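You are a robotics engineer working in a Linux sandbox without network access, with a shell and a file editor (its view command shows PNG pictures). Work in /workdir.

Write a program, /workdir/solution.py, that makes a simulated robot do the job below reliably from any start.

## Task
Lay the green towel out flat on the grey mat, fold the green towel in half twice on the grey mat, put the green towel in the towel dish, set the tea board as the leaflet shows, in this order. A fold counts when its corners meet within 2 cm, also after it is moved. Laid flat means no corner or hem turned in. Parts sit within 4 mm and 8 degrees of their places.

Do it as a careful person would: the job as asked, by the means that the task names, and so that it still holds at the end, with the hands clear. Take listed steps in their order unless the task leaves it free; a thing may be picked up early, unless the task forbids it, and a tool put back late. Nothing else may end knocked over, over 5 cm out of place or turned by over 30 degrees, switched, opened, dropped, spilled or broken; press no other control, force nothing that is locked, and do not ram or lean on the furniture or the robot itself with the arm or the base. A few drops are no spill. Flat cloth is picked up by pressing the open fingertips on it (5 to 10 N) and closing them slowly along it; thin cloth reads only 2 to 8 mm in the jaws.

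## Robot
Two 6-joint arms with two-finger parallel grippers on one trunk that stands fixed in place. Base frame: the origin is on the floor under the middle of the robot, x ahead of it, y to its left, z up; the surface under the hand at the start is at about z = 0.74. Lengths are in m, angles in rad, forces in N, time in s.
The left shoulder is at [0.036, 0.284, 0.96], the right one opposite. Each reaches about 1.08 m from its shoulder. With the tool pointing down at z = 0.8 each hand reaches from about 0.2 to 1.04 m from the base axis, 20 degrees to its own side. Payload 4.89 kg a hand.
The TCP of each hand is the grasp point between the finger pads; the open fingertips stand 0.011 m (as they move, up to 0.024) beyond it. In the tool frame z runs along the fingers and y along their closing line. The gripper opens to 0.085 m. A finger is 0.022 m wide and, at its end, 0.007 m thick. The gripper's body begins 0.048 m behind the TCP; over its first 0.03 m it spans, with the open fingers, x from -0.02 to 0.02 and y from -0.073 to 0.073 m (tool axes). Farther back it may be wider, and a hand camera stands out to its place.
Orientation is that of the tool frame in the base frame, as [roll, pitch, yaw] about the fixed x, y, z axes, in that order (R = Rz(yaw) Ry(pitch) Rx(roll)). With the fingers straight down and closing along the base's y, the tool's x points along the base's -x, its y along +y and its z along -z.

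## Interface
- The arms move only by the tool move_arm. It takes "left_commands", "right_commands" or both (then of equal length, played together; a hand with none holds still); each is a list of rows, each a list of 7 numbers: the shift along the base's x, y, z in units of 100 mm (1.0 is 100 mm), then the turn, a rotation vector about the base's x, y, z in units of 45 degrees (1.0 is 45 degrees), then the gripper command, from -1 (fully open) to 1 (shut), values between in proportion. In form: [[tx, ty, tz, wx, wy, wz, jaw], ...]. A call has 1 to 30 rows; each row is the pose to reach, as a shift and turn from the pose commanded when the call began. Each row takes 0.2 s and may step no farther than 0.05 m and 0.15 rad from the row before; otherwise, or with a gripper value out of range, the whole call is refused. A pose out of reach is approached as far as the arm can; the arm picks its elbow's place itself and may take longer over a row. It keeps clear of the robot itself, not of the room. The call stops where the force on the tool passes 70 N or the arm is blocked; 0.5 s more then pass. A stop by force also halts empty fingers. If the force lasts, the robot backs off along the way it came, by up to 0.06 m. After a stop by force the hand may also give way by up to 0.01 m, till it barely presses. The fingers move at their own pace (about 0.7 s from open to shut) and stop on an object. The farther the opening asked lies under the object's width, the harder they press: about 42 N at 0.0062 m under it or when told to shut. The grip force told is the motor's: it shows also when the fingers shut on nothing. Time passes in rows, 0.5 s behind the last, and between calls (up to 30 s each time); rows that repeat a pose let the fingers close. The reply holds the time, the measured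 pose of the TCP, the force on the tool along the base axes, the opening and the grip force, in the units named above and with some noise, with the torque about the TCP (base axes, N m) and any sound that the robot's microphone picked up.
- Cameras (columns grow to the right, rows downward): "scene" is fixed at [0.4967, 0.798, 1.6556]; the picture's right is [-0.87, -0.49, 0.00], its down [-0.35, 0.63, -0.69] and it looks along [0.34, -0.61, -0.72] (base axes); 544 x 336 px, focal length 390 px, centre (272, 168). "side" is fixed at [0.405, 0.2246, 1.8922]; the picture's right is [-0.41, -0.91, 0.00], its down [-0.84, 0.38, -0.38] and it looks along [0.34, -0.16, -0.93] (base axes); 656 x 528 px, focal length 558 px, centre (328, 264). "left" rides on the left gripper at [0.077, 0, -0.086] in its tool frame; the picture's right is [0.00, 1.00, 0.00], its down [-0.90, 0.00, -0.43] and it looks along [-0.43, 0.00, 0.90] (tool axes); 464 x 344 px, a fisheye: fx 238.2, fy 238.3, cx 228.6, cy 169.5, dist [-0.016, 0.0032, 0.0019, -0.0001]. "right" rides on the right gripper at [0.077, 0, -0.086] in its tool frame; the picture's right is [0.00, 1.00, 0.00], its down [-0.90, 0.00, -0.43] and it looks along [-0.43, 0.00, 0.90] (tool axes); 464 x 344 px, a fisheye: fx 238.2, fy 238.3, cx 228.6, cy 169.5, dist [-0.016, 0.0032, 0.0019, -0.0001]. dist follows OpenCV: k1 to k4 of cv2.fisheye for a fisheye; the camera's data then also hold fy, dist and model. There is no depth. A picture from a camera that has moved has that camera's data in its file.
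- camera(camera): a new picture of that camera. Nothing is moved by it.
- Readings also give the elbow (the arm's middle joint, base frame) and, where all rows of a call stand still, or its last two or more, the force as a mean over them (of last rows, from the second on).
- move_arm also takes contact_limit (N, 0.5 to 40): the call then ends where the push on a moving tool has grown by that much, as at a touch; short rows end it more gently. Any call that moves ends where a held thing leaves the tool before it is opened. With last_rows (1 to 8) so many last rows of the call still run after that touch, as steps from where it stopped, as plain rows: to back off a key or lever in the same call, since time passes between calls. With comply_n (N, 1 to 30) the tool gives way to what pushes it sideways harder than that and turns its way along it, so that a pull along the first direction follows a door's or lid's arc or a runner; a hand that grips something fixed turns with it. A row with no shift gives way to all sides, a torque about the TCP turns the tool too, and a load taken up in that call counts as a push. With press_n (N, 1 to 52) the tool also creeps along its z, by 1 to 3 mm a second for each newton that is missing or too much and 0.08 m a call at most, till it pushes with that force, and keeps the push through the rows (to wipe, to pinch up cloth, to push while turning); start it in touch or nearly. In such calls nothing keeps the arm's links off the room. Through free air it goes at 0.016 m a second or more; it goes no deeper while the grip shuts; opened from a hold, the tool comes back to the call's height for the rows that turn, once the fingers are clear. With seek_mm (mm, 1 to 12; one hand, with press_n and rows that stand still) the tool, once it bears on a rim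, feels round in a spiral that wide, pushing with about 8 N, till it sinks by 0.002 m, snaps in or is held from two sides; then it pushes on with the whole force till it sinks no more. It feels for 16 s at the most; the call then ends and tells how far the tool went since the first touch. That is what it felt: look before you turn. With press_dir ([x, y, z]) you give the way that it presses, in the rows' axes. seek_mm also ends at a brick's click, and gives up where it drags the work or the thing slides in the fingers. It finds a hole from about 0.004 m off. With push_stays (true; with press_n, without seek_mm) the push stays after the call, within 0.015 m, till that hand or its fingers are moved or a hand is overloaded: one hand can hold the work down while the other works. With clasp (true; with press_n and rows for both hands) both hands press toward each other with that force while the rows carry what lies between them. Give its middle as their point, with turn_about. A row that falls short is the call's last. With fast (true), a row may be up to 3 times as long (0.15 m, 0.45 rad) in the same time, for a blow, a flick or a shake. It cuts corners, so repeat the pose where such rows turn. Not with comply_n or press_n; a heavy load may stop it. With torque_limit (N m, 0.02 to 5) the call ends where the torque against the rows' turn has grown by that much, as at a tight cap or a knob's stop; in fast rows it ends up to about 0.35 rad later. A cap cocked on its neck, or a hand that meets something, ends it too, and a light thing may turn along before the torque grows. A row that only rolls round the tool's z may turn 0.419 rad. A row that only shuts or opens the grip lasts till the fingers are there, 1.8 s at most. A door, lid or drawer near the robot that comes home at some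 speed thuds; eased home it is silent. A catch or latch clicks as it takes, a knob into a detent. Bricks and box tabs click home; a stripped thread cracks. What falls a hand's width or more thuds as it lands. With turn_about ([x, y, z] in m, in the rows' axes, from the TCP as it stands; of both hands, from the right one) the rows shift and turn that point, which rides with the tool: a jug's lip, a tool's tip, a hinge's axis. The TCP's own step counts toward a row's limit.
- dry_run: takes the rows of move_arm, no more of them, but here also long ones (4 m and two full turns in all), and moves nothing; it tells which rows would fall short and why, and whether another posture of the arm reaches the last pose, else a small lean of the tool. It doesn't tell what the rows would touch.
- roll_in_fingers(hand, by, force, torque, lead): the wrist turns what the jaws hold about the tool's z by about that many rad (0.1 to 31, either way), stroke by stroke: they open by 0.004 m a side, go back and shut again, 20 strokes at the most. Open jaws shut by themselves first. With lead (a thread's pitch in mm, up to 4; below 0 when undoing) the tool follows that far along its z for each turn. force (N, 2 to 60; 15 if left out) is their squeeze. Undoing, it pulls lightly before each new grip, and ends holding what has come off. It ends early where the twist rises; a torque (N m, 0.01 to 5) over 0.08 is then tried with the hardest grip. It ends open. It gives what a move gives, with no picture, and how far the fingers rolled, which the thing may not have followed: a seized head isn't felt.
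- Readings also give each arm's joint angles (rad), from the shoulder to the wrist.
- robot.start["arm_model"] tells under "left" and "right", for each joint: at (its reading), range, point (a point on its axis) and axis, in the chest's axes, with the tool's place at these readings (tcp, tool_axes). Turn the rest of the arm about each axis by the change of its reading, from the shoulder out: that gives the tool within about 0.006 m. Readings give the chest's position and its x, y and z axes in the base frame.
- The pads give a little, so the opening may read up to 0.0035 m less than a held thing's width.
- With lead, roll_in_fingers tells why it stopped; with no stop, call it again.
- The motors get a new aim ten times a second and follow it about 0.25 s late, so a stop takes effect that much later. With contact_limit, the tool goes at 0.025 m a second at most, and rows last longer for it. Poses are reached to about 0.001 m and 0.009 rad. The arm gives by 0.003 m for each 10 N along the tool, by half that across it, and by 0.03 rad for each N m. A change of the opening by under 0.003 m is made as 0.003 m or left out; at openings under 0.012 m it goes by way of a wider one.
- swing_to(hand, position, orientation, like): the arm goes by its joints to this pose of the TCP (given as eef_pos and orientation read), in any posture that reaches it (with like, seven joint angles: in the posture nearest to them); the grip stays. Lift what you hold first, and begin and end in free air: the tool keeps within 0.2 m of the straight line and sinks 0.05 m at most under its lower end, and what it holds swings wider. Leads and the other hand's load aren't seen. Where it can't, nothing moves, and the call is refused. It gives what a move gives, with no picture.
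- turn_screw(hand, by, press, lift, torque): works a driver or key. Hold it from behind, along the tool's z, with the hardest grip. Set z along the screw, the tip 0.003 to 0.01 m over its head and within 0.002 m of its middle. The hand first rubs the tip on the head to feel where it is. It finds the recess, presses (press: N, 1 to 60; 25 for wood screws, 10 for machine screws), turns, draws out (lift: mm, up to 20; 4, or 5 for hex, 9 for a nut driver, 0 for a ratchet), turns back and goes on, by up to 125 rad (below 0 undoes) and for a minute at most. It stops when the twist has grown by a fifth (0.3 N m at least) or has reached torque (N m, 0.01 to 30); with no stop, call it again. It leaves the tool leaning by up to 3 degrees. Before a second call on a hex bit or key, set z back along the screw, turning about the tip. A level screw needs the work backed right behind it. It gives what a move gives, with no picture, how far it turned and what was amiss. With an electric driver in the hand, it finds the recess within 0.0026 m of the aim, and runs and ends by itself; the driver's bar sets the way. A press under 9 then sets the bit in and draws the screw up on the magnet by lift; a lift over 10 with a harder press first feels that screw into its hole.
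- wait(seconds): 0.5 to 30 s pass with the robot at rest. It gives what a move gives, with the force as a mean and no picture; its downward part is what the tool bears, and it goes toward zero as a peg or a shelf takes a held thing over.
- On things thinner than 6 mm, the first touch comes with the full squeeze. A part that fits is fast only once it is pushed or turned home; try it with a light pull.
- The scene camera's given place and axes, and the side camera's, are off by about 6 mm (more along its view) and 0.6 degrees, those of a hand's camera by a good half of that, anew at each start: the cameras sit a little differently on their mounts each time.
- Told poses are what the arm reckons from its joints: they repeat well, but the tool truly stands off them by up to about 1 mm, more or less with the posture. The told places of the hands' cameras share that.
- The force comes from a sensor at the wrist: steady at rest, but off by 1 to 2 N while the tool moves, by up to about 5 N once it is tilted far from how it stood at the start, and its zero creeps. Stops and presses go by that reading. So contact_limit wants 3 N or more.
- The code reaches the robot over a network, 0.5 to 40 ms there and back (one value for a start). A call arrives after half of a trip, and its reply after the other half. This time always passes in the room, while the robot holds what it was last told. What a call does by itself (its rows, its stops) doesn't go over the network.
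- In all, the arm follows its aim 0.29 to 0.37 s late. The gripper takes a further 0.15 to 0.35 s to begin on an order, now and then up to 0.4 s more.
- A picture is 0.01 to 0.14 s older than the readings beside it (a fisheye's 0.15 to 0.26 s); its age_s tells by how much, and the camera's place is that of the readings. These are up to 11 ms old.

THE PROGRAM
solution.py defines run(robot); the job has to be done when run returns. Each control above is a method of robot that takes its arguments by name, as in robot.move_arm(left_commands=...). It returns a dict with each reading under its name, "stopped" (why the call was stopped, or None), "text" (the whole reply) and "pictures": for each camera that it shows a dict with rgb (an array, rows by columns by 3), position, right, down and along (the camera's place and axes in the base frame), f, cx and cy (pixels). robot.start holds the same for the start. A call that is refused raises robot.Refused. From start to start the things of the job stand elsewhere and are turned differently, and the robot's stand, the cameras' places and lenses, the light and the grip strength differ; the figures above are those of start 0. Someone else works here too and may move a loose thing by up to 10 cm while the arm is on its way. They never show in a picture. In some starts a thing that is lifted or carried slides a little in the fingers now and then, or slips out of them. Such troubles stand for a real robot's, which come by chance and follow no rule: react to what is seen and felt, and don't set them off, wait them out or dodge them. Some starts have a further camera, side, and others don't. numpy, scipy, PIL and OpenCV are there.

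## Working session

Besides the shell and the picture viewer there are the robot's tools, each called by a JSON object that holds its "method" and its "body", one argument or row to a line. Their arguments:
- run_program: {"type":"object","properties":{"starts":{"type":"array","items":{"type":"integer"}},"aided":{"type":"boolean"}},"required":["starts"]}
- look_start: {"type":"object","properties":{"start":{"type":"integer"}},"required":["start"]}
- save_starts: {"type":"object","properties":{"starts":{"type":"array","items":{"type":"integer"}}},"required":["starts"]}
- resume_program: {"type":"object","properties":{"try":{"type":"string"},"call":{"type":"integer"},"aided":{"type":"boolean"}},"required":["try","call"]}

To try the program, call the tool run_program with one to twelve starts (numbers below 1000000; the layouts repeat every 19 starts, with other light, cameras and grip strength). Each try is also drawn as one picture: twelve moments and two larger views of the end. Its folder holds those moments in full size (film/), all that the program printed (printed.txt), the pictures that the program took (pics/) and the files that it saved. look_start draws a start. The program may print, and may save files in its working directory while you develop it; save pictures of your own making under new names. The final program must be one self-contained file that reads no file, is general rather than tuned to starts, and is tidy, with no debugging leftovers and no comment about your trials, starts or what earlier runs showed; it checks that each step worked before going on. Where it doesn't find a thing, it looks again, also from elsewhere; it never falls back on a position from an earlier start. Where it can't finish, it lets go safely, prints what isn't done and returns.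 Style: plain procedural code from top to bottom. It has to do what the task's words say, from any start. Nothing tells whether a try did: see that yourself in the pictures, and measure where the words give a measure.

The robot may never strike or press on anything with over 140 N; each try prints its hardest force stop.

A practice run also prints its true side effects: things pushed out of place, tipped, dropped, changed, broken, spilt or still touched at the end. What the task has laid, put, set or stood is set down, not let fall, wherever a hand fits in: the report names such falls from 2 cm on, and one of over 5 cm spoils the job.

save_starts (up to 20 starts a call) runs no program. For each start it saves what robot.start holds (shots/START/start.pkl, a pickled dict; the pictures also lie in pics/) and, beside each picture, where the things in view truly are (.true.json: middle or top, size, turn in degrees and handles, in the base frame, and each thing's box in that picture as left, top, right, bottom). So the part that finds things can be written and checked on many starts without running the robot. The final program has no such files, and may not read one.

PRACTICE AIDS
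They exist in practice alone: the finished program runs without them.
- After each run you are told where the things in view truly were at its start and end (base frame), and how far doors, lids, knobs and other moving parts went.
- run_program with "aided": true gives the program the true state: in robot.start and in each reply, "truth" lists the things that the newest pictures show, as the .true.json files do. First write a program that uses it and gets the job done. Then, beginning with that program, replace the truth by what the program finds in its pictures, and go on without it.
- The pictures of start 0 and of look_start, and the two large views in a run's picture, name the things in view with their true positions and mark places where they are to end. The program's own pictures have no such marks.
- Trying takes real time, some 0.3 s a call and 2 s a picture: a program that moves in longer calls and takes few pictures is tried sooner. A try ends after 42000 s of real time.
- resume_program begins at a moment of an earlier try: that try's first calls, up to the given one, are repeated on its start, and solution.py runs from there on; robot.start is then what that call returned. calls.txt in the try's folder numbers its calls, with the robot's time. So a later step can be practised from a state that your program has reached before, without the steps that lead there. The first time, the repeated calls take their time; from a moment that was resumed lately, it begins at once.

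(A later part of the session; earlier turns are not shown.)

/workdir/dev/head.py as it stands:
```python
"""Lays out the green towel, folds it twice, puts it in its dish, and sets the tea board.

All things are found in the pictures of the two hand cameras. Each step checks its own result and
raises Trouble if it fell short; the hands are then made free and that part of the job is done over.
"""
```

View /workdir/v/a.png

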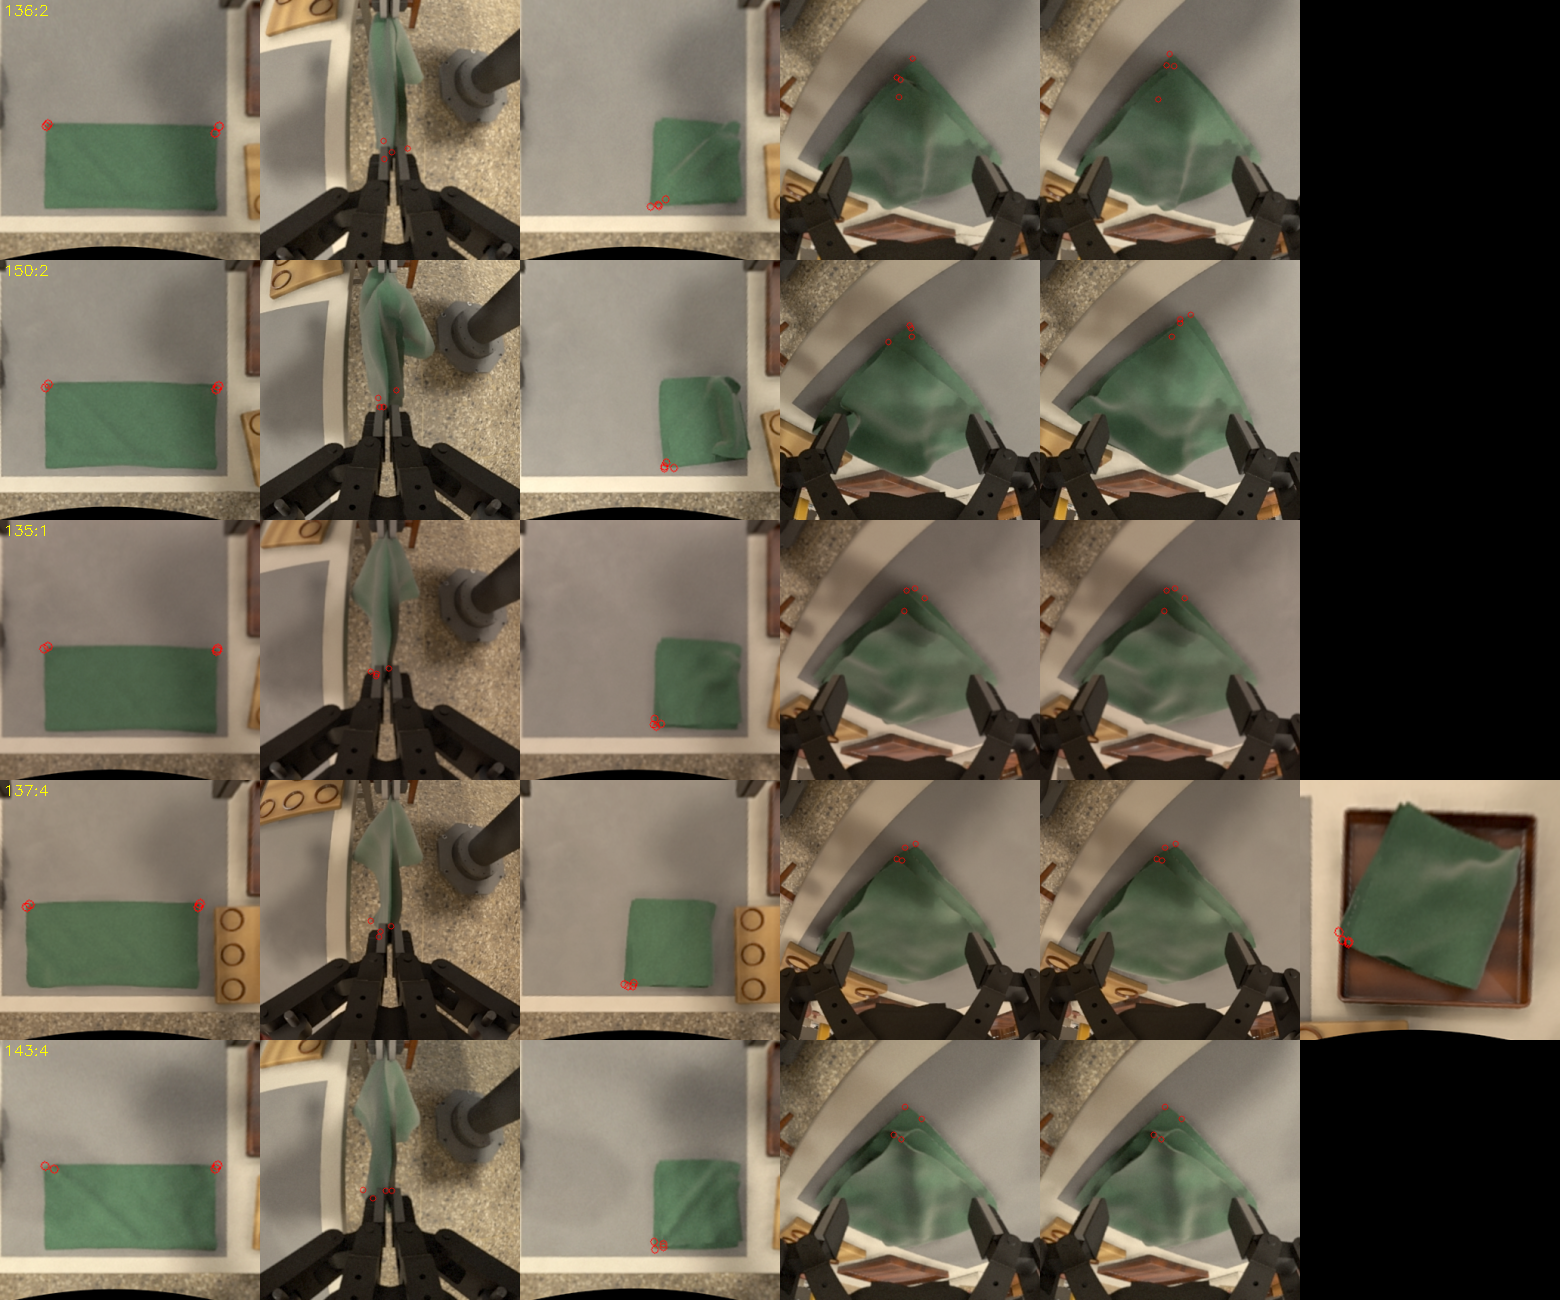

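```bash
cd /workdir && wc -l dev/lib.py dev/see.py dev/tsee.py dev/fl.py dev/f5.py dev/tea.py dev/main.py dev/head.py dev/dbg.py && cat dev/fl.py
```

```text
  292 dev/lib.py
  316 dev/see.py
   86 dev/tsee.py
  422 dev/fl.py
  187 dev/f5.py
  242 dev/tea.py
   37 dev/main.py
    5 dev/head.py
   44 dev/dbg.py
 1631 total


def on_mat(x, y, z=0.0):
    """A place given from the mat's middle, with its height over the mat."""
    return S["mat"] + [x, y, TOP + z]


def survey(name=""):
    """The towel's outline as the left hand sees it from over the mat."""
    for y in (0, -0.05):
        go("left", above("left", 0.86), (on_mat(-0.11, y, 0.35), point(0, 0.1), 0.085), hold=2)
        rim = outline(shot("left", name), S["mat"])
        if rim is not None:
            return rim
    raise Trouble("the green towel does not lie on the mat")


def parking(h):
    """The waypoints that take a hand out of the other one's way."""
    return [above(h, 0.86), (on_mat(-0.3, 0.15, 0.38), point(-0.1, 0.5)) if h == "left" else (on_mat(-0.27, -0.42, 0.22), point(0.7, 0.3))]


def locate_mat():
    """Finds the mat, and learns from its edges how both hand cameras sit on their mounts."""
    S["fix"] = {h: np.zeros(6) for h in HANDS}
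    move(left=above("left", 1.09), right=above("right", 1.12))
    for y in (0.35, 0.1, 0.6):
        go("left", (V(0.72, y, 1.09), point(0, 0.12), 0.085), hold=2)
        pics = [shot("left", "cal")]
        found = find_mat(pics[0], V(0.8, y))
        if found:
            break
    else:
        raise Trouble("the grey mat was not found")
    S["mat"] = found[0]
    for x, y, spin in ((-0.04, 0.05, -1.5), (-0.12, 0.1, 0.0), (-0.12, -0.1, 0.0), (-0.04, -0.05, 1.5)):
        go("left", (on_mat(x, y, 0.22), tool(spin)), hold=3)
        pics.append(shot("left", "cal"))
    S["fix"]["left"], S["mat"], yaw = calibrate(pics, *found, 0.05)
    go("left", *parking("left"))
    pics = []
    for x, y, z, spin in ((-0.17, -0.16, 0.33, 0.7), (-0.14, -0.15, 0.2, 2.2), (-0.1, -0.2, 0.2, -0.8)):
        go("right", tips("right", on_mat(x, y, z), spin, 0.085, level=0), hold=2)
        pics.append(shot("right", "cal"))
    S["fix"]["right"] = calibrate(pics, S["mat"], yaw, 0.002)[0]
    board = find_board(pics[-1], on_mat(-0.1, -0.3))
    S["edge"] = S["mat"][1] - MAT / 2 + 0.015
    if board:
        S["edge"] = max(S["edge"], board[0][1] + abs(V(np.sin(board[1]), np.cos(board[1]))) @ BOARD / 2 + 0.03)
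    S["front"], S["side"] = S["mat"][0] - 0.243, S["mat"][1] - 0.68
    S["lane"] = max(min(S["mat"][1] - 0.03, 0.4), S["edge"] - 0.008 + TOWEL / 2)


def pressing(force):
    return dict(press_n=force, press_dir=[0, 0, -1])


def stand(jobs, opening, force=7, height=0.08):
    """The open fingertips are set down and levelled till both press. A job is their middle, closing direction and the tool's axes."""
    rise = dict.fromkeys(jobs, 0.0)

    def aim(h, height=0.0):
        middle, out, R = jobs[h]
        R = turn(np.cross(UP, out), rise[h] / (opening + 0.007)) @ R
        behind = lifted(R[:, 2]) * max(0, height - 0.01) / R[2, 2]
        return over(lifted(middle, TOP + height) + behind, R, opening), R, opening

    move(**{h: [aim(h, height), aim(h, 0.025)] for h in jobs}, hold=3)
    free = {h: wrench(h) for h in jobs}
    move(**{h: [aim(h, 0.01), aim(h, 0.003)] for h in jobs}, contact_limit=6)
    for _ in range(6):
        move(**{h: (None, aim(h)[1]) for h in jobs}, hold=3, **pressing(force))
        push = {h: (wrench(h)[0] - free[h][0])[2] for h in jobs}
        share = {h: (free[h][1] - wrench(h)[1]) @ np.cross(UP, jobs[h][1]) / max(2, push[h]) / (opening / 2 + 0.0035) for h in jobs}
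        log("   share", *["%s %.2f F%.1f rise%.1f z%.4f lean%.2f" % (h[0], share[h], push[h], rise[h] * 1000, fingertips(h)[2], np.arccos(-pose(h)[1][2, 2])) for h in jobs])
        if all(push[h] > 0.65 * force and abs(share[h]) < 0.55 for h in jobs):
            break
        for h in jobs:
            rise[h] -= 0.0006 * np.clip(share[h], -1, 1) * (push[h] > 0.5 * force)


def gather(hands, opening, force=7, lift=0.03, advance=None):
    """The fingertips close slowly while they press, at first advancing, and lift the ridge of cloth that rises between them."""
    move(**{h: [(pose(h)[0] + (advance[h] * min(1, (opening - w) / 0.02) if advance else 0), None, w)
                for w in np.linspace(opening, 0, int(opening / 0.004) + 1)[1:]] for h in hands}, hold=2, **pressing(force))
    move(**{h: above(h, pose(h)[0][2] + lift) for h in hands})
    log("RESULT", {h[0]: width(h) for h in hands})


def pinch(jobs, opening, force=7, lift=0.03):
    stand(jobs, opening, force)
    gather(list(jobs), opening, force, lift)


def grip(h, middle, out, yaw, least=0.0, spare=0.02):
    """A job for pinch, with the fingers as upright as the reach allows; at its limit they are turned a little, to stay level."""
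    toward = np.sign(np.sin(2 * (heading(h, middle) - yaw)))
    for skew in np.arange(0, 0.55, 0.05):
        R = upright(h, lifted(middle, TOP), yaw + toward * skew, spare=spare, least=least)
        if abs(R[2, 1]) < 1e-6:
            break
    return middle, turn(UP, toward * skew) @ out, R


def holds(h):
    return S["jaw"][h] == 0 and width(h) > 0.0005


def over_heap(h, place):
    """The tool's axes for a pinch at that place. The right hand leans so that its forearm stays over this table."""
    if h == "left":
        return upright(h, place, heading(h, place), spare=0.03, least=0.1)
    lean = 0.15
    while lean < 0.5 and links(h, place, point(-1.1, lean))["end"][1] < S["side"] + 0.02:
        lean += 0.03
    R = point(-1.1, lean)
    while lean < 0.7 and not feasible(h, over(place, R, 0.04), R, 0.03):
        lean += 0.03
        R = point(-0.6, lean)
    return R


def lift_heap(h):
    """The hand pinches the towel well inside its rim, if it lies on that hand's part of the table."""
    place, half = (on_mat(0, -0.08), 0.33) if h == "left" else (on_mat(0.1, -0.55), 0.25)
    go(h, above(h, 1.1), (lifted(place, 1.1) + [-0.1, 0.06, 0], tool(0, 0.25), 0.085), hold=2)
    for attempt in range(9):
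        mask = towel_mask(shot(h, "heap"), place, half, TOP + 0.01)
        depth = ndimage.distance_transform_edt(mask) if mask is not None else np.zeros((1, 1))
        inner = np.argwhere(depth > min(30 + 3 * attempt, max(20, depth.max() - 3)))[:, ::-1] * 0.001 + place[:2] - half
        inner = inner[inner[:, 0] > S["front"] + 0.02]
        if not len(inner):
            break
        found = lifted(inner[np.argmin(np.linalg.norm(inner - S["mat"][:2], axis=1) if h == "left" else inner @ flat(-0.45)[:2])], TOP)
        moved, place, R = np.linalg.norm(found - place), found, over_heap(h, found)
        log("heap", h, found, moved)
        if moved < 0.03 and pose(h)[0][2] < 1.0:
            pinch({h: (place, R[:, 1], R)}, 0.04, lift=0.1)
            if width(h) > 0.0019 - 0.0001 * attempt:
                return True
            go(h, at_height(h, TOP + 0.04), (None, None, 0.04), hold=3)
        go(h, (place - 0.2 * R[:, 2] + [0, 0.01, 0], R, 0.085), hold=2)
    go(h, above(h, 1.1), *parking(h)[1:])
    return False


def pick_up():
    """The hands look for the towel in turn, the left one first once it has been handled. It ends up hanging from the right one."""
    h = next((h for h in (HANDS if S["handled"] else HANDS[::-1]) if lift_heap(h)), None)
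    if h is None:
        raise Trouble("the green towel was not found or could not be picked up")
    S["handled"] = True
    if h == "right":
        go("right", above("right", 1.03), (on_mat(-0.01, -0.45, 0.48), point(0.3, 0.9)),
           (on_mat(-0.07, -0.22, 0.62), point(heading("right", on_mat(-0.07, -0.22)), 1.35)))
    else:
        go("left", above("left", 1.15))
        hang_from_left()
        catch_lowest("right", 0.55, 1.7)
        pass_over("right")


def withdraw(hands=HANDS):
    """The open fingers rise slowly off the towel, and the right hand makes way."""
    move(**{h: above(h, min(pose(h)[0][2], 0.83) + 0.03) for h in hands}, step=0.01)
    move(**{h: above(h, 0.86) for h in hands})
    if "right" in hands:
        go("right", *parking("right"))


def put_down():
    """The hands draw apart and back, and whatever one still holds of the towel is lowered onto the mat.

    If the towel was lost in the air, both grippers first shut to feel whether it has caught on a finger.
    """
    shut = [h for h in HANDS if S["jaw"][h] == 0]
    if shut and not any(map(holds, HANDS)) and all(pose(h)[0][2] > 1.0 for h in HANDS):
        move(**{h: (None, None, 0.0) for h in HANDS}, hold=2)
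    keeper = next((h for h in [*filter(holds, HANDS), *shut] if pose(h)[0][2] > 0.8 or pose(h)[0][0] < S["front"] + 0.03), None)
    free = [h for h in HANDS if h != keeper]
    move(**{h: (None, None, max(0.05, S["jaw"][h])) for h in free}, hold=3)
    move(**{h: above(h, 0.8) for h in HANDS}, step=0.01)
    if np.linalg.norm((pose("left")[0] - pose("right")[0])[:2]) < 0.35:
        move(**{h: aside(h) for h in HANDS}, step=0.025)
    for h in free:
        go(h, *parking(h))
    if keeper:
        go(keeper, at_height(keeper, max(1.25, pose(keeper)[0][2]), 0.03), *[tips(keeper, on_mat(-0.08, -0.1, z), heading(keeper, S["mat"]), least=0.2) for z in (0.5, 0.03)])
        go(keeper, (None, None, 0.085), hold=3)
        withdraw([keeper])
        go(keeper, *parking(keeper))


def catch_lowest(h, head, lean):
    """The hand takes the lowest tip of the towel that hangs from the other. Gives the length that hung."""
    other, deeper = HANDS[h == "left"], 0.0
    for _ in range(5):
        top, pics = fingertips(other), []
        for swing in (-0.5, 0.0, 0.5):
            go(h, (lifted(top, 1.14) - 0.16 * flat(head + swing), point(head + swing, 1.2), 0.07), hold=2 + 12 * (not pics))
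            pics.append(shot(h, "hang"))
        tip = hanging_tip(pics, top)
        if not holds(other) or tip is None and top[2] < 1.37:
            raise Trouble("the towel fell")
        if tip is None:
            go(other, at_height(other, pose(other)[0][2] + 1.35 - top[2]), step=0.03)
            continue
        log("TIP", h[0], tip.round(3), "len %.3f" % (top[2] - tip[2]), *([(tip - S["own"][np.argmin(np.linalg.norm(S["own"] - tip, axis=1))]).round(3), "lowest", S["own"][:, 2].min()] if "own" in S else []))
        change = np.clip(top[2] + 1.11 - tip[2], 1.34, 1.55) - top[2]
        if abs(change) > 0.015:
            go(other, at_height(other, pose(other)[0][2] + change), step=0.03)
            if abs(change) > 0.09:
                continue
            tip = tip + fingertips(other) - top
        aim, slope = tip + (0.008 + deeper) * UP + 0.5 * deeper * flat(head), lean
        while slope > 1.4 and not feasible(h, aim - 0.1 * unit(point(head, slope)[:, 2] + flat(head)), point(head, slope)):
            slope -= 0.05
        R = point(head, slope)
        go(h, (aim - 0.1 * unit(R[:, 2] + flat(head)), R), (aim - 0.05 * R[:, 2],), (aim - 0.004 * R[:, 2],))
        go(h, (None, None, 0.0)); say("corner")
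        if holds(h):
            return fingertips(other)[2] - tip[2]
        snap(h, "missed")
        deeper += 0.012
        go(h, (None, None, 0.07), (aim - 0.13 * flat(head),), hold=2)
    raise Trouble("no corner of the hanging towel could be caught")


def hang_from_left():
    p, R = pose("right")
    high = V(S["mat"][0] - 0.13, 0.6 * S["mat"][1] + 0.01, 1.5)
    move(left=[(lifted(high, 1.3) + [0, 0.04, 0], point(0.0, 1.2, 2.5)), (high, point(0.25, 1.14, 2.85))],
         right=[(p - 0.1 * R[:, 2] - [0, 0.03, 0],), (lifted(high, 1.14) - 0.18 * flat(0.1), point(0.1, 1.2), 0.07)])


def pass_over(keeper):
    """Both hands come level with the towel slack between them, and the other one lets go."""
    apart = max(0.17, 0.8 * np.linalg.norm(pose("left")[0] - pose("right")[0])) * V(0.15, -0.99, 0)
    if keeper == "left":
        p = on_mat(-0.07, -0.06, 0.5)
        move(left=(p, point(-0.3, 1.5, 1.4)), right=(p + apart, point(0.5, 1.2)))
    else:
        p = on_mat(-0.07, -0.24, 0.58)
        move(left=(p - apart, point(0.0, 1.2, 2.0)), right=(p, point(heading("right", p), 1.35)))
    if not holds(keeper):
        raise Trouble("the towel slipped out of the fingers")
    go(HANDS[keeper == "left"], (None, None, 0.07))
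    if keeper == "right":
        p, R = pose("left")
        go("left", (p - 0.1 * R[:, 2],), (on_mat(-0.26, -0.05, 0.4), point(-0.3, 1.2)))


def take_diagonal():
    """Starting from the right hand's hold, the hands take the lowest tip in turn until they hold opposite corners."""
    for _ in range(4):
        catch_lowest("left", -0.3, 2.0)
        pass_over("left")
        hang_from_left()
        if catch_lowest("right", 0.55, 1.7) > 1.17 * TOWEL:
            return
        pass_over("right")
    raise Trouble("the towel did not hang out by a corner")


def cloth_frame(along, normal, bend):
    """The tool's axes when the cloth leaves the jaws along that line, bent by that much from the fingers."""
    t = V(-np.sin(bend), 0, -np.cos(bend))
    return np.c_[along, normal, np.cross(along, normal)] @ np.c_[t, [0, 1, 0], np.cross(t, [0, 1, 0])].T


def lay_triangle():
    """The towel is laid doubled along its diagonal, its free corners away from the robot; the right hand keeps its corner."""
    (pl, Rl), (pr, Rr) = pose("left"), pose("right")
    span = np.linalg.norm(pl - pr) - 0.01
    along, ahead = flat(1.36), flat(1.36 - np.pi / 2)

    def both(forward, height, pitch, span, rise=0.0):
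        p = on_mat(-0.2, -0.22, 0.06 + height) + ahead * forward
        normal = -UP * np.cos(pitch) - ahead * np.sin(pitch)
        return (p + along * span + rise * UP, cloth_frame(-along, -normal, 1.75)), (p, cloth_frame(along, normal, 1.7))

    left, right = both(0.24, 0.26, 0.15, span)
    ways = dict(left=[], right=[])
    for t in (0.25, 0.5, 0.75, 1.0):
        middle = (pl + pr) / 2 * (1 - t) + (left[0] + right[0]) / 2 * t
        half = unit(unit(pl - pr) * (1 - t) + along * t) * span / 2
        ways["left"].append((middle + half, between("left", (pl, Rl, 0), (*left, 0), t)[1]))
        ways["right"].append((middle - half, between("right", (pr, Rr, 0), (*right, 0), t)[1]))
    move(**ways)
    way = [both(*w, span + 0.02, rise) for *w, rise in
           ((0.24, 0.19, 0.35, 0), (0.17, 0.13, 0.55, 0), (0.02, 0.01, 0.85, 0.03), (0, 0, 0.85, 0.04))]
    move(left=[w[0] for w in way], right=[w[1] for w in way], step=0.03); say("triangle")
    p, R = pose("left")
    go("left", (p - 0.03 * along,), (None, None, 0.05), (None,), (None,), (p - 0.05 * R[:, 2] + 0.06 * UP,))


def take_apex():
    """The left hand pinches the upper one of the triangle's two free corners."""
    for attempt in range(3):
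        apex = max(vertices(survey("triangle")), key=lambda v: v["p"] @ flat(1.36 - np.pi / 2), default=None)
        if apex is None or not holds("right"):
            break
        hem = -apex["before"]
        inward = np.cross(UP, hem)
        middle = apex["p"] - hem * (0.018 + 0.008 * attempt) + inward * (0.031 + 0.004 * attempt)
        yaw = angle(hem) if hem[1] > -0.3 else angle(-hem)
        pinch({"left": grip("left", middle, inward, yaw)}, 0.04)
        if width("left") > 0.0034:
            raise Trouble("both free corners were pinched at once")
        if holds("left"):
            return
    raise Trouble("the towel's free corner could not be pinched")


def lay_sheet():
    """The towel, held by two neighbouring corners, is set down at its far hem and laid toward the robot.

    The held hem is let go beyond the table's edge, where it hangs out straight; the right hand waits till enough is seen to lie on the mat.
    """
    far = V(S["front"] + TOWEL - 0.04, S["lane"] - TOWEL / 2 + 0.03, TOP)

    def both(back, height, span):
        t = np.clip((0.3 - height) / 0.28, 0, 1)
        p = far + [-back, 0, height]
        return {"left": (p + [0, span, 0.004 * t], tool(np.pi / 2, 0.35 + 0.3 * t)),
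                "right": (p + [0.01 * t, 0, 0], point(0.68, 1.3 - 0.6 * min(1, 1.3 * t), -2.05 + 0.45 * t))}

    def apart():
        return np.linalg.norm((pose("left")[0] - pose("right")[0])[:2])

    move(**{h: [above(h, 1.0), w] for h, w in both(0.05, 0.35, min(TOWEL - 0.06, apart())).items()})
    go("left", (pose("left")[0] + [0, 0.06, 0],), contact_limit=3.5, step=0.02); say("stretched")
    span = apart() - 0.006
    log("span", span, far)
    move(**both(0, 0.325, span), step=0.02, hold=7)
    snap("left", "sheet")
    way = [both(back, height, span) for back, height in ((0.005, 0.295), (0.11, 0.19), (0.21, 0.09), (0.275, 0.04), (0.318, 0.005))]
    move(**{h: [w[h] for w in way] for h in HANDS}, step=0.025); say("laid")
    snap("left", "laid")
    for h in HANDS:
        if h == "right":
            far_corners(survey("spread"), 0.13)
        go(h, (None, None, 0.04), hold=4)
        go(h, (pose(h)[0] - 0.05 * pose(h)[1][:, 2],), step=0.015)
    go("right", (lifted(pose("right")[0], 0.84) - [0, 0.08, 0],), parking("right")[1])


def far_corners(rim, least):
    """The right and the left far corner of the towel, which has to lie spread out and at least that far on the table."""
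    tops = extremes(rim)[1:3]
    if np.linalg.norm(tops[0] - tops[1]) < 0.8 * TOWEL or tops[:, 0].min() < S["front"] + least:
        raise Trouble("the towel did not come down spread out")
    return tops


def walk_on():
    """Tugs at the two far corners in turn draw the towel onto the mat."""
    goals = np.array([V(S["mat"][0] + 0.12, S["lane"] + side * TOWEL / 2, 0) for side in (-1, 1)])
    for _ in range(14):
        tops = far_corners(survey("walk"), 0.07)
        lag, drift = (goals - tops)[:, 0], (goals - tops)[:, 1].mean()
        k = lag.argmax()
        if lag[k] < 0.009:
            break
        stroke, side = min(lag[k] + 0.004, np.ptp(lag) + 0.032, 0.065), 2 * k - 1
        way = V(stroke, side * 0.25 * stroke + np.clip(drift, -0.25 * stroke, 0.25 * stroke), 0)
        log("   walk", k, "lag %.3f %.3f" % tuple(lag), "hem %.3f" % np.linalg.norm(tops[0] - tops[1]), way.round(3))
        tug(tops[k] - [0.03, side * 0.043, 0], way, 11, 0.04)


def smooth():
    """Strokes of the fingertips unroll tips that are turned in and draw out what falls short of a square. Gives the towel's corners."""
    strokes = np.zeros(16, int)
    for attempt in range(12):
        rim = survey("smooth")
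        corners, ends, places = box(rim), lost_tips(rim), shortfalls(rim)
        lost, short = V(*[gap for _, gap in ends]), V(*[np.linalg.norm(way) for _, way in places])
        log("   smooth lost", (lost * 1000).round(), "short", (short * 1000).round().astype(int))
        if short.max() > 0.045 or abs(corners - S["mat"]).max() > MAT / 2 + 0.01:
            break
        if lost.max() > 0.007 + 0.0002 * attempt:
            k = 4 * lost.argmax()
            out = unit(corners[k // 4] - corners.mean(0))
            tip, gap = ends[k // 4]
            edge = lifted(rim[np.argmin(3 * abs((rim - tip[:2]) @ np.cross(UP, out)[:2]) - rim @ out[:2])])
            way, under = max(gap, short[k]) * out, (strokes[k] + (k in (4, 8))) % 3
        elif short.max() > 0.009 + 0.0006 * attempt:
            k = short.argmax()
            (edge, way), under = places[k], strokes[k] % 4 == 3
            out = unit(way) if k % 4 else unit(edge - corners.mean(0))
        else:
            log("FLAT", measure(rim)[1].round(3), "blunt %.3f" % measure(rim)[2], "strokes", attempt)
            return corners
        log("   stroke", k, under, (way * 1000).round())
        if under:
            unroll(edge, out, 1 + (np.linalg.norm(way) > 0.02))
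        else:
            tug(edge - 0.012 * out, way + 0.003 * unit(way), 4 + 3 * min(2, strokes[k]))
        strokes[k] += 1
    raise Trouble("the towel does not lie flat on the mat")


def unroll(edge, out, strokes):
    """Inward strokes roll out what is turned under at that edge; an outward one draws the towel straight again."""
    for k in range(strokes):
        tug(edge - (0.008 + 0.013 * k) * out, -0.028 * out)
    tug(edge - (0.015 + 0.013 * strokes) * out, 0.028 * strokes * out, 5)


def tug(start, way, force=4, opening=0.0, z=TOP):
    """The left hand's fingertips press on the cloth, which lies on the height z, and slide it along."""
    R = upright("left", lifted(start + way * (way[0] > 0), z), 0.0, spare=0.02)
    go("left", above("left", z + 0.05), *[resting(lifted(start, z + height), R, opening) for height in (0.07, 0.015)], hold=1)
    go("left", resting(lifted(start, z + 0.003), R, opening), step=0.008)
    go("left", (None,), hold=2, **pressing(force))
    go("left", (pose("left")[0] + way,), step=min(0.01, np.linalg.norm(way) / 2.9), hold=1, **pressing(force))


def measure(rim):
    """The corners of an outline's rectangle, its two sides, and how far the outline keeps from the worst corner."""
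    corners = box(rim)
    return corners, np.linalg.norm(corners[[1, 3]] - corners[0], axis=1), max(np.linalg.norm(rim - c[:2], axis=1).min() for c in corners)
```

```bash
cd /workdir && cat dev/f5.py && cat dev/main.py && cat dev/e35.py
```

```text
def folded(rim, size, slack, bluntness):
    """The corners of the towel's outline, which has that size and sharp corners if its layers lie on each other."""
    if rim is None:
        raise Trouble("the towel is not where it was laid")
    corners, sides, blunt = measure(rim)
    log("FOLDED", sides.round(3), "blunt %.3f" % blunt, corners.mean(0).round(3))
    if abs(sides - size).max() > slack or blunt > bluntness:
        raise Trouble("the corners of the folded towel do not meet")
    return corners


def fold_one(corners):
    """Both hands lift the towel by its middle line and lay it down doubled, with the crease toward the robot."""
    ends = {"right": (corners[0] + corners[1]) / 2, "left": (corners[2] + corners[3]) / 2}
    across, least = unit(ends["left"] - ends["right"]), {"left": 0.0, "right": 0.55}
    ends = {h: ends[h] + 0.016 * k * across for h, k in zip(HANDS, (-1, 1))}
    for attempt in range(3):
        pinch({h: grip(h, ends[h], np.cross(across, UP), angle(-across), least[h], 0.012) for h in HANDS if not holds(h)}, 0.04, 7 + attempt, 0.012)
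        if all(map(holds, HANDS)):
            break
    else:
        raise Trouble("the towel's middle line could not be pinched")
    half = np.linalg.norm(ends["left"] - ends["right"]) / 2

    def both(way, opening=0.0):
        return {h: [tips(h, V(S["mat"][0] + x, S["lane"] + k * half, TOP + z), -np.pi / 2, opening, least=least[h]) for x, z in way]
                for h, k in zip(HANDS, (1, -1))}

    move(**both([(-0.038, 0.12), (0.0, 0.175), (0.035, 0.17)]), step=0.03, hold=4)
    snap("left", "hung")
    move(**both([(0.035, 0.152), (0.015, 0.138), (-0.06, 0.13), (-0.115, 0.075), (-0.16, 0.025), (-0.178, 0.008)]), step=0.025, hold=1)
    snap("left", "placed")
    move(**both([(-0.178, 0.009)], 0.02), hold=3)
    move(**both([(-0.19, 0.012)], 0.04), hold=2)
    snap("left", "opened")
    withdraw()


def bare_margin(corners):
    """The upper layer is drawn toward the crease until a strip of the lower one is bare. Gives the middle of the lower hem."""
    across = unit(corners[3] + corners[2] - corners[1] - corners[0])
    ahead = np.cross(across, UP)
    hem, crease = (corners[1] + corners[2]) / 2, (corners[0] + corners[3]) / 2
    for attempt in range(4):
        view = turn(UP, angle(ahead) + 0.6) @ tool(np.pi, 0.45, np.pi)
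        go("left", above("left", 0.84), (lifted(hem, TOP + 0.08) - 0.02 * ahead, view, 0.085), (lifted(hem, TOP + 0.04) - 0.02 * ahead,), hold=2)
        end, bare = hem_lines(shot("left", "margin"), hem, ahead)
        hem = hem + end * ahead
        if bare > 0.016:
            break
        if bare > 0.008 - 0.0002 * attempt:
            return hem
        go("left", above("left", 0.84))
        tug(crease + 0.028 * ahead, min(bare - 0.0115, -0.0055) * ahead, force=7 + attempt, opening=0.07)
    raise Trouble("the lower layer's hem could not be bared")


def pinch_middle(corners, hem):
    """The right hand pinches the middle of the crease, the left one both hems, standing on the lower. Gives the place between them."""
    across = unit(corners[3] + corners[2] - corners[1] - corners[0])
    ahead = np.cross(across, UP)
    R, steep = (tool(angle(ahead), lean, angle(ahead)) for lean in (-0.5, -0.25))
    go("left", resting(lifted(hem, TOP + 0.14) + 0.02 * ahead, steep, 0.085), resting(lifted(hem, TOP + 0.03), R, 0.085), hold=2)
    hem, crease = hem + (hem_lines(shot("left", "hem"), hem, ahead)[0] - 0.0015) * ahead, (corners[0] + corners[3]) / 2 + 0.011 * ahead
    go("left", (lifted(hem, TOP + 0.14) + 0.02 * ahead + 0.03 * across, steep, 0.04))
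    job = grip("right", crease, across, angle(ahead), spare=0.014)
    go("right", resting(lifted(crease, TOP + 0.075) - 0.03 * ahead - 0.1 * across, job[2], 0.04))
    stand({"right": job}, 0.04, height=0.05)
    for hands in (HANDS, ["left"], ["left"], ["left"]):
        stand({"left": (hem, across, R)}, 0.04)
        move(**{h: (None,) for h in hands}, hold=2, **pressing(7))
        snap("left", "stood")
        gather(hands, 0.04, lift=0.006)
        snap("left", "ridge")
        if holds("left"):
            break
        hem = hem - 0.0015 * ahead
    if not all(map(holds, HANDS)):
        raise Trouble("the folded towel's middle line could not be pinched")
    return (hem + crease) / 2, angle(ahead)


def fold_two(middle, yaw):
    """Moving as one, the hands lift the towel, turn it by a quarter and draw it over the table's edge, which combs its layers together."""
    held = {h: pose(h) for h in HANDS}

    def both(way, opening=0.0):
        return {h: [(lifted(place, z) + turn(UP, t * (np.pi / 2 - yaw)) @ (p - middle), turn(UP, t * (np.pi - angle(R[:, 1]))) @ R, opening)
                    for place, z, t in way] for h, (p, R) in held.items()}

    def at(*way):
        return [(V(S["mat"][0] + x, S["edge"] + 0.085, 0), z, 1) for x, z in way]

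    goal = at((-0.13, 0))[0][0]
    move(**both([(middle + (goal - middle) * shift, z, t) for shift, z, t in
                 ((0, 0.024, 0), (0.15, 0.065, 0), (0.8, 0.115, 0.15), (1, 0.165, 0.4), (1, 0.17, 0.7), (1, 0.17, 1))]), step=0.03, spin=0.1)
    if not all(map(holds, HANDS)):
        raise Trouble("the towel slipped out of the fingers")
    move(**both(at((-0.29, 0.165), (-0.3, 0.095))), step=0.04, hold=2)
    snap("left", "hung"); log("BITE", width("left"), width("right"))
    move(**both(at((-0.19, 0.09), (-0.115, 0.05), (-0.065, 0.012), (-0.05, 0.002))), step=0.025, hold=1)
    snap("left", "placed")
    move(**both(at((-0.04, 0.004)), 0.024), hold=4)
    withdraw()


def locate_dish():
    """The dish's middle and its axes, as the left hand sees them."""
    for x, y, z in ((0, -0.3, 0.28), (-0.05, -0.25, 0.35), (-0.05, -0.1, 0.4)):
        go("left", (on_mat(x, y, z), tool(0, 0.3, -0.2), 0.085), hold=2)
        found = find_dish(shot("left", "dishlook"), on_mat(x + 0.05, y))
        if found:
            S["dish"] = found[0], turn(UP, found[1])
            return
    raise Trouble("the towel dish was not found")


def carry(corners):
    """The left hand gathers the closed corner of the folded towel and draws it over the rim into the dish, all layers trailing."""
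    inward = unit(corners[3] - corners[1])
    for attempt in range(3):
        start = corners[1] + (0.017 + 0.007 * attempt) * inward
        pinch({"left": grip("left", start, np.cross(UP, inward), angle(inward))}, 0.072, lift=0.004)
        snap("left", "gathered")
        if width("left") > 0.003 - 0.001 * attempt:
            break
        go("left", (None, None, 0.04), hold=3)
    else:
        raise Trouble("the folded towel could not be pinched")
    dish, frame = S["dish"]
    goal, yaw = dish + frame @ [0.058, -0.069, 0] + 0.004 * attempt * inward, angle(frame @ [-1, 1, 0])
    way = [tips("left", lifted(start + (goal - start) * t, TOP + z), yaw, level=0.75, spare=0.008) for t, z in ((0.04, 0.03), (0.12, 0.05), (0.45, 0.055), (0.8, 0.04), (0.92, 0.025), (1, 0.009))]
    for w in way[:3], way[3:]:
        go("left", *w, step=0.012, hold=1)
        snap("left", "carried")
    go("left", (None, None, 0.035), hold=4)
    withdraw(["left"])
    go("left", (lifted(dish, 0.94) + [-0.04, 0.04, 0], tool(0, 0.35, -0.3), 0.085), hold=2)
    corners = folded(outline(shot("left", "dish"), dish, TOP + 0.008, 0.2), TOWEL / 2 + V(0.002, -0.004), 0.012, 0.02)
    if abs((corners - dish) @ frame).max() > DISH / 2 + 0.005:
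        raise Trouble("the towel does not lie inside the dish")
    match_corners(corners, TOP + 0.007, "cornerdish")


def loose_corners(corners, z, name):
    """What a close look at the folded towel's loose corners shows."""
    out = unit(corners[3] - corners[1])
    go("left", above("left", 0.86))
    for lean, back in ((0.3, 0.052), (0.22, 0.066)):
        place, R = corners[3] - back * out, turn(UP, angle(out)) @ tool(np.pi, lean, np.pi)
        go("left", (lifted(place, TOP + 0.1), R, 0.085), (lifted(place, TOP + 0.055),), hold=3)
        seen = splay(shot("left", name), corners, z)
        log("   probe", name, corners.round(4).tolist())
        log("SPLAY", seen and seen[1:])
        if seen:
            return seen
    raise Trouble("the loose corners of the folded towel were not seen")


def match_corners(corners, z, name):
    """Light strokes along the second crease draw the top layer's loose corner toward those below it, until they are seen to meet."""
    for attempt in range(3):
        top, along, across = loose_corners(corners, z, name)
        if across > 0.0115:
            break
        if along < 0.0105 + 0.0025 * attempt:
            return
        tug(top + 0.025 * unit(corners[1] - corners[3]), unit(corners[3] - corners[0]) * min(along - 0.004, 0.012), z=z + 0.002)
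    raise Trouble("the loose corners of the folded towel do not meet")


def put_towel_away():
    """Lays the towel out, folds it twice and puts it in the dish."""
    pick_up()
    take_diagonal()
    lay_triangle()
    take_apex()
    lay_sheet()
    walk_on()
    fold_one(smooth())
    hem = bare_margin(folded(survey("one"), V(TOWEL / 2 + 0.001, TOWEL), 0.0065, 0.0125))
    fold_two(*pinch_middle(box(survey("staggered")), hem))
    locate_dish()
    corners = folded(survey("two"), TOWEL / 2 + V(0.002, -0.001), 0.0065, 0.021)
    match_corners(corners, TOP + 0.002, "cornermat")
    go("left", above("left", 0.86))
    carry(corners)


def persist(job, recover, tries, *args):
    """Does a job; whenever it goes wrong, the hands are made free and it is done over."""
    for attempt in range(1, tries + 1):
        try:
            return job(*args)
        except (Trouble, ValueError, IndexError) as trouble:
            log("TROUBLE", trouble); say("trouble")
            print(f"{job.__name__}, attempt {attempt}: {trouble}")
            if recover:
                persist(recover, None, 3)
    raise Trouble(f"{job.__name__} failed {tries} times")


def release():
    """Both grippers open where they are."""
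    S["laden"] = False
    move(**{h: (None, None, min(0.085, width(h) + 0.02)) for h in HANDS}, hold=3)


def run(robot):
    begin(robot)
    undone = ["laying out, folding and putting away the towel", "setting the tea board"]
    try:
        persist(locate_mat, None, 3)
        persist(put_towel_away, put_down, 16)
        undone.pop(0)
        set_board()
        undone.pop(0)
    except Trouble as trouble:
        log("GAVE UP", trouble)
        print("Stopped:", trouble)
        with contextlib.suppress(Trouble):
            release()
    snap("right", "end"); say("end")
    print("Not done: " + "; ".join(undone) if undone else "The towel lies folded in its dish and the tea board is set.")


def bare_margin(corners):
    across = unit(corners[3] + corners[2] - corners[1] - corners[0])
    ahead = np.cross(across, UP)
    hem, crease = (corners[1] + corners[2]) / 2, (corners[0] + corners[3]) / 2
    for attempt in range(4):
        view = turn(UP, angle(ahead) + 0.6) @ tool(np.pi, 0.45, np.pi)
        go("left", above("left", 0.84), (lifted(hem, TOP + 0.08) - 0.02 * ahead, view, 0.085), (lifted(hem, TOP + 0.04) - 0.02 * ahead,), hold=2)
        end, bare = hem_lines(shot("left", "margin"), hem, ahead)
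        hem = hem + end * ahead
        if bare > 0.016:
            break
        if bare > 0.008 - 0.0002 * attempt:
            return hem
        go("left", above("left", 0.84))
        stroke = min(bare - 0.0115, -0.0055)
        for side in (1, -1) if S["two"] and attempt < 2 else (0,):
            tug(crease + 0.028 * ahead + 0.1 * side * across, stroke * (ahead - 0.2 * side * across), force=7 + attempt, opening=0.07)
    raise Trouble("the lower layer's hem could not be bared")


def once(k):
    S["two"] = (which() + k) % 2
    log("ATTEMPT", k, "VARIANT", S["two"])
    pick_up()
    take_diagonal()
    lay_triangle()
    take_apex()
    lay_sheet()
    walk_on()
    fold_one(smooth())
    hem = bare_margin(folded(survey("one"), V(TOWEL / 2 + 0.001, TOWEL), 0.0065, 0.0125))
    fold_two(*pinch_middle(box(survey("staggered")), hem))
    if k > 1:
        locate_dish()
    corners = folded(survey("two"), TOWEL / 2 + V(0.002, -0.001), 0.0065, 0.021)
    match_corners(corners, TOP + 0.002, "cornermat")
    go("left", above("left", 0.86))
    if k > 1:
        carry(corners)
    raise Trouble("DONE")


def run(robot):
    begin(robot)
    persist(locate_mat, None, 3)
    for k in range(4):
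        with contextlib.suppress(Trouble):
            persist(once, put_down if k < 3 else None, 1, k)
```

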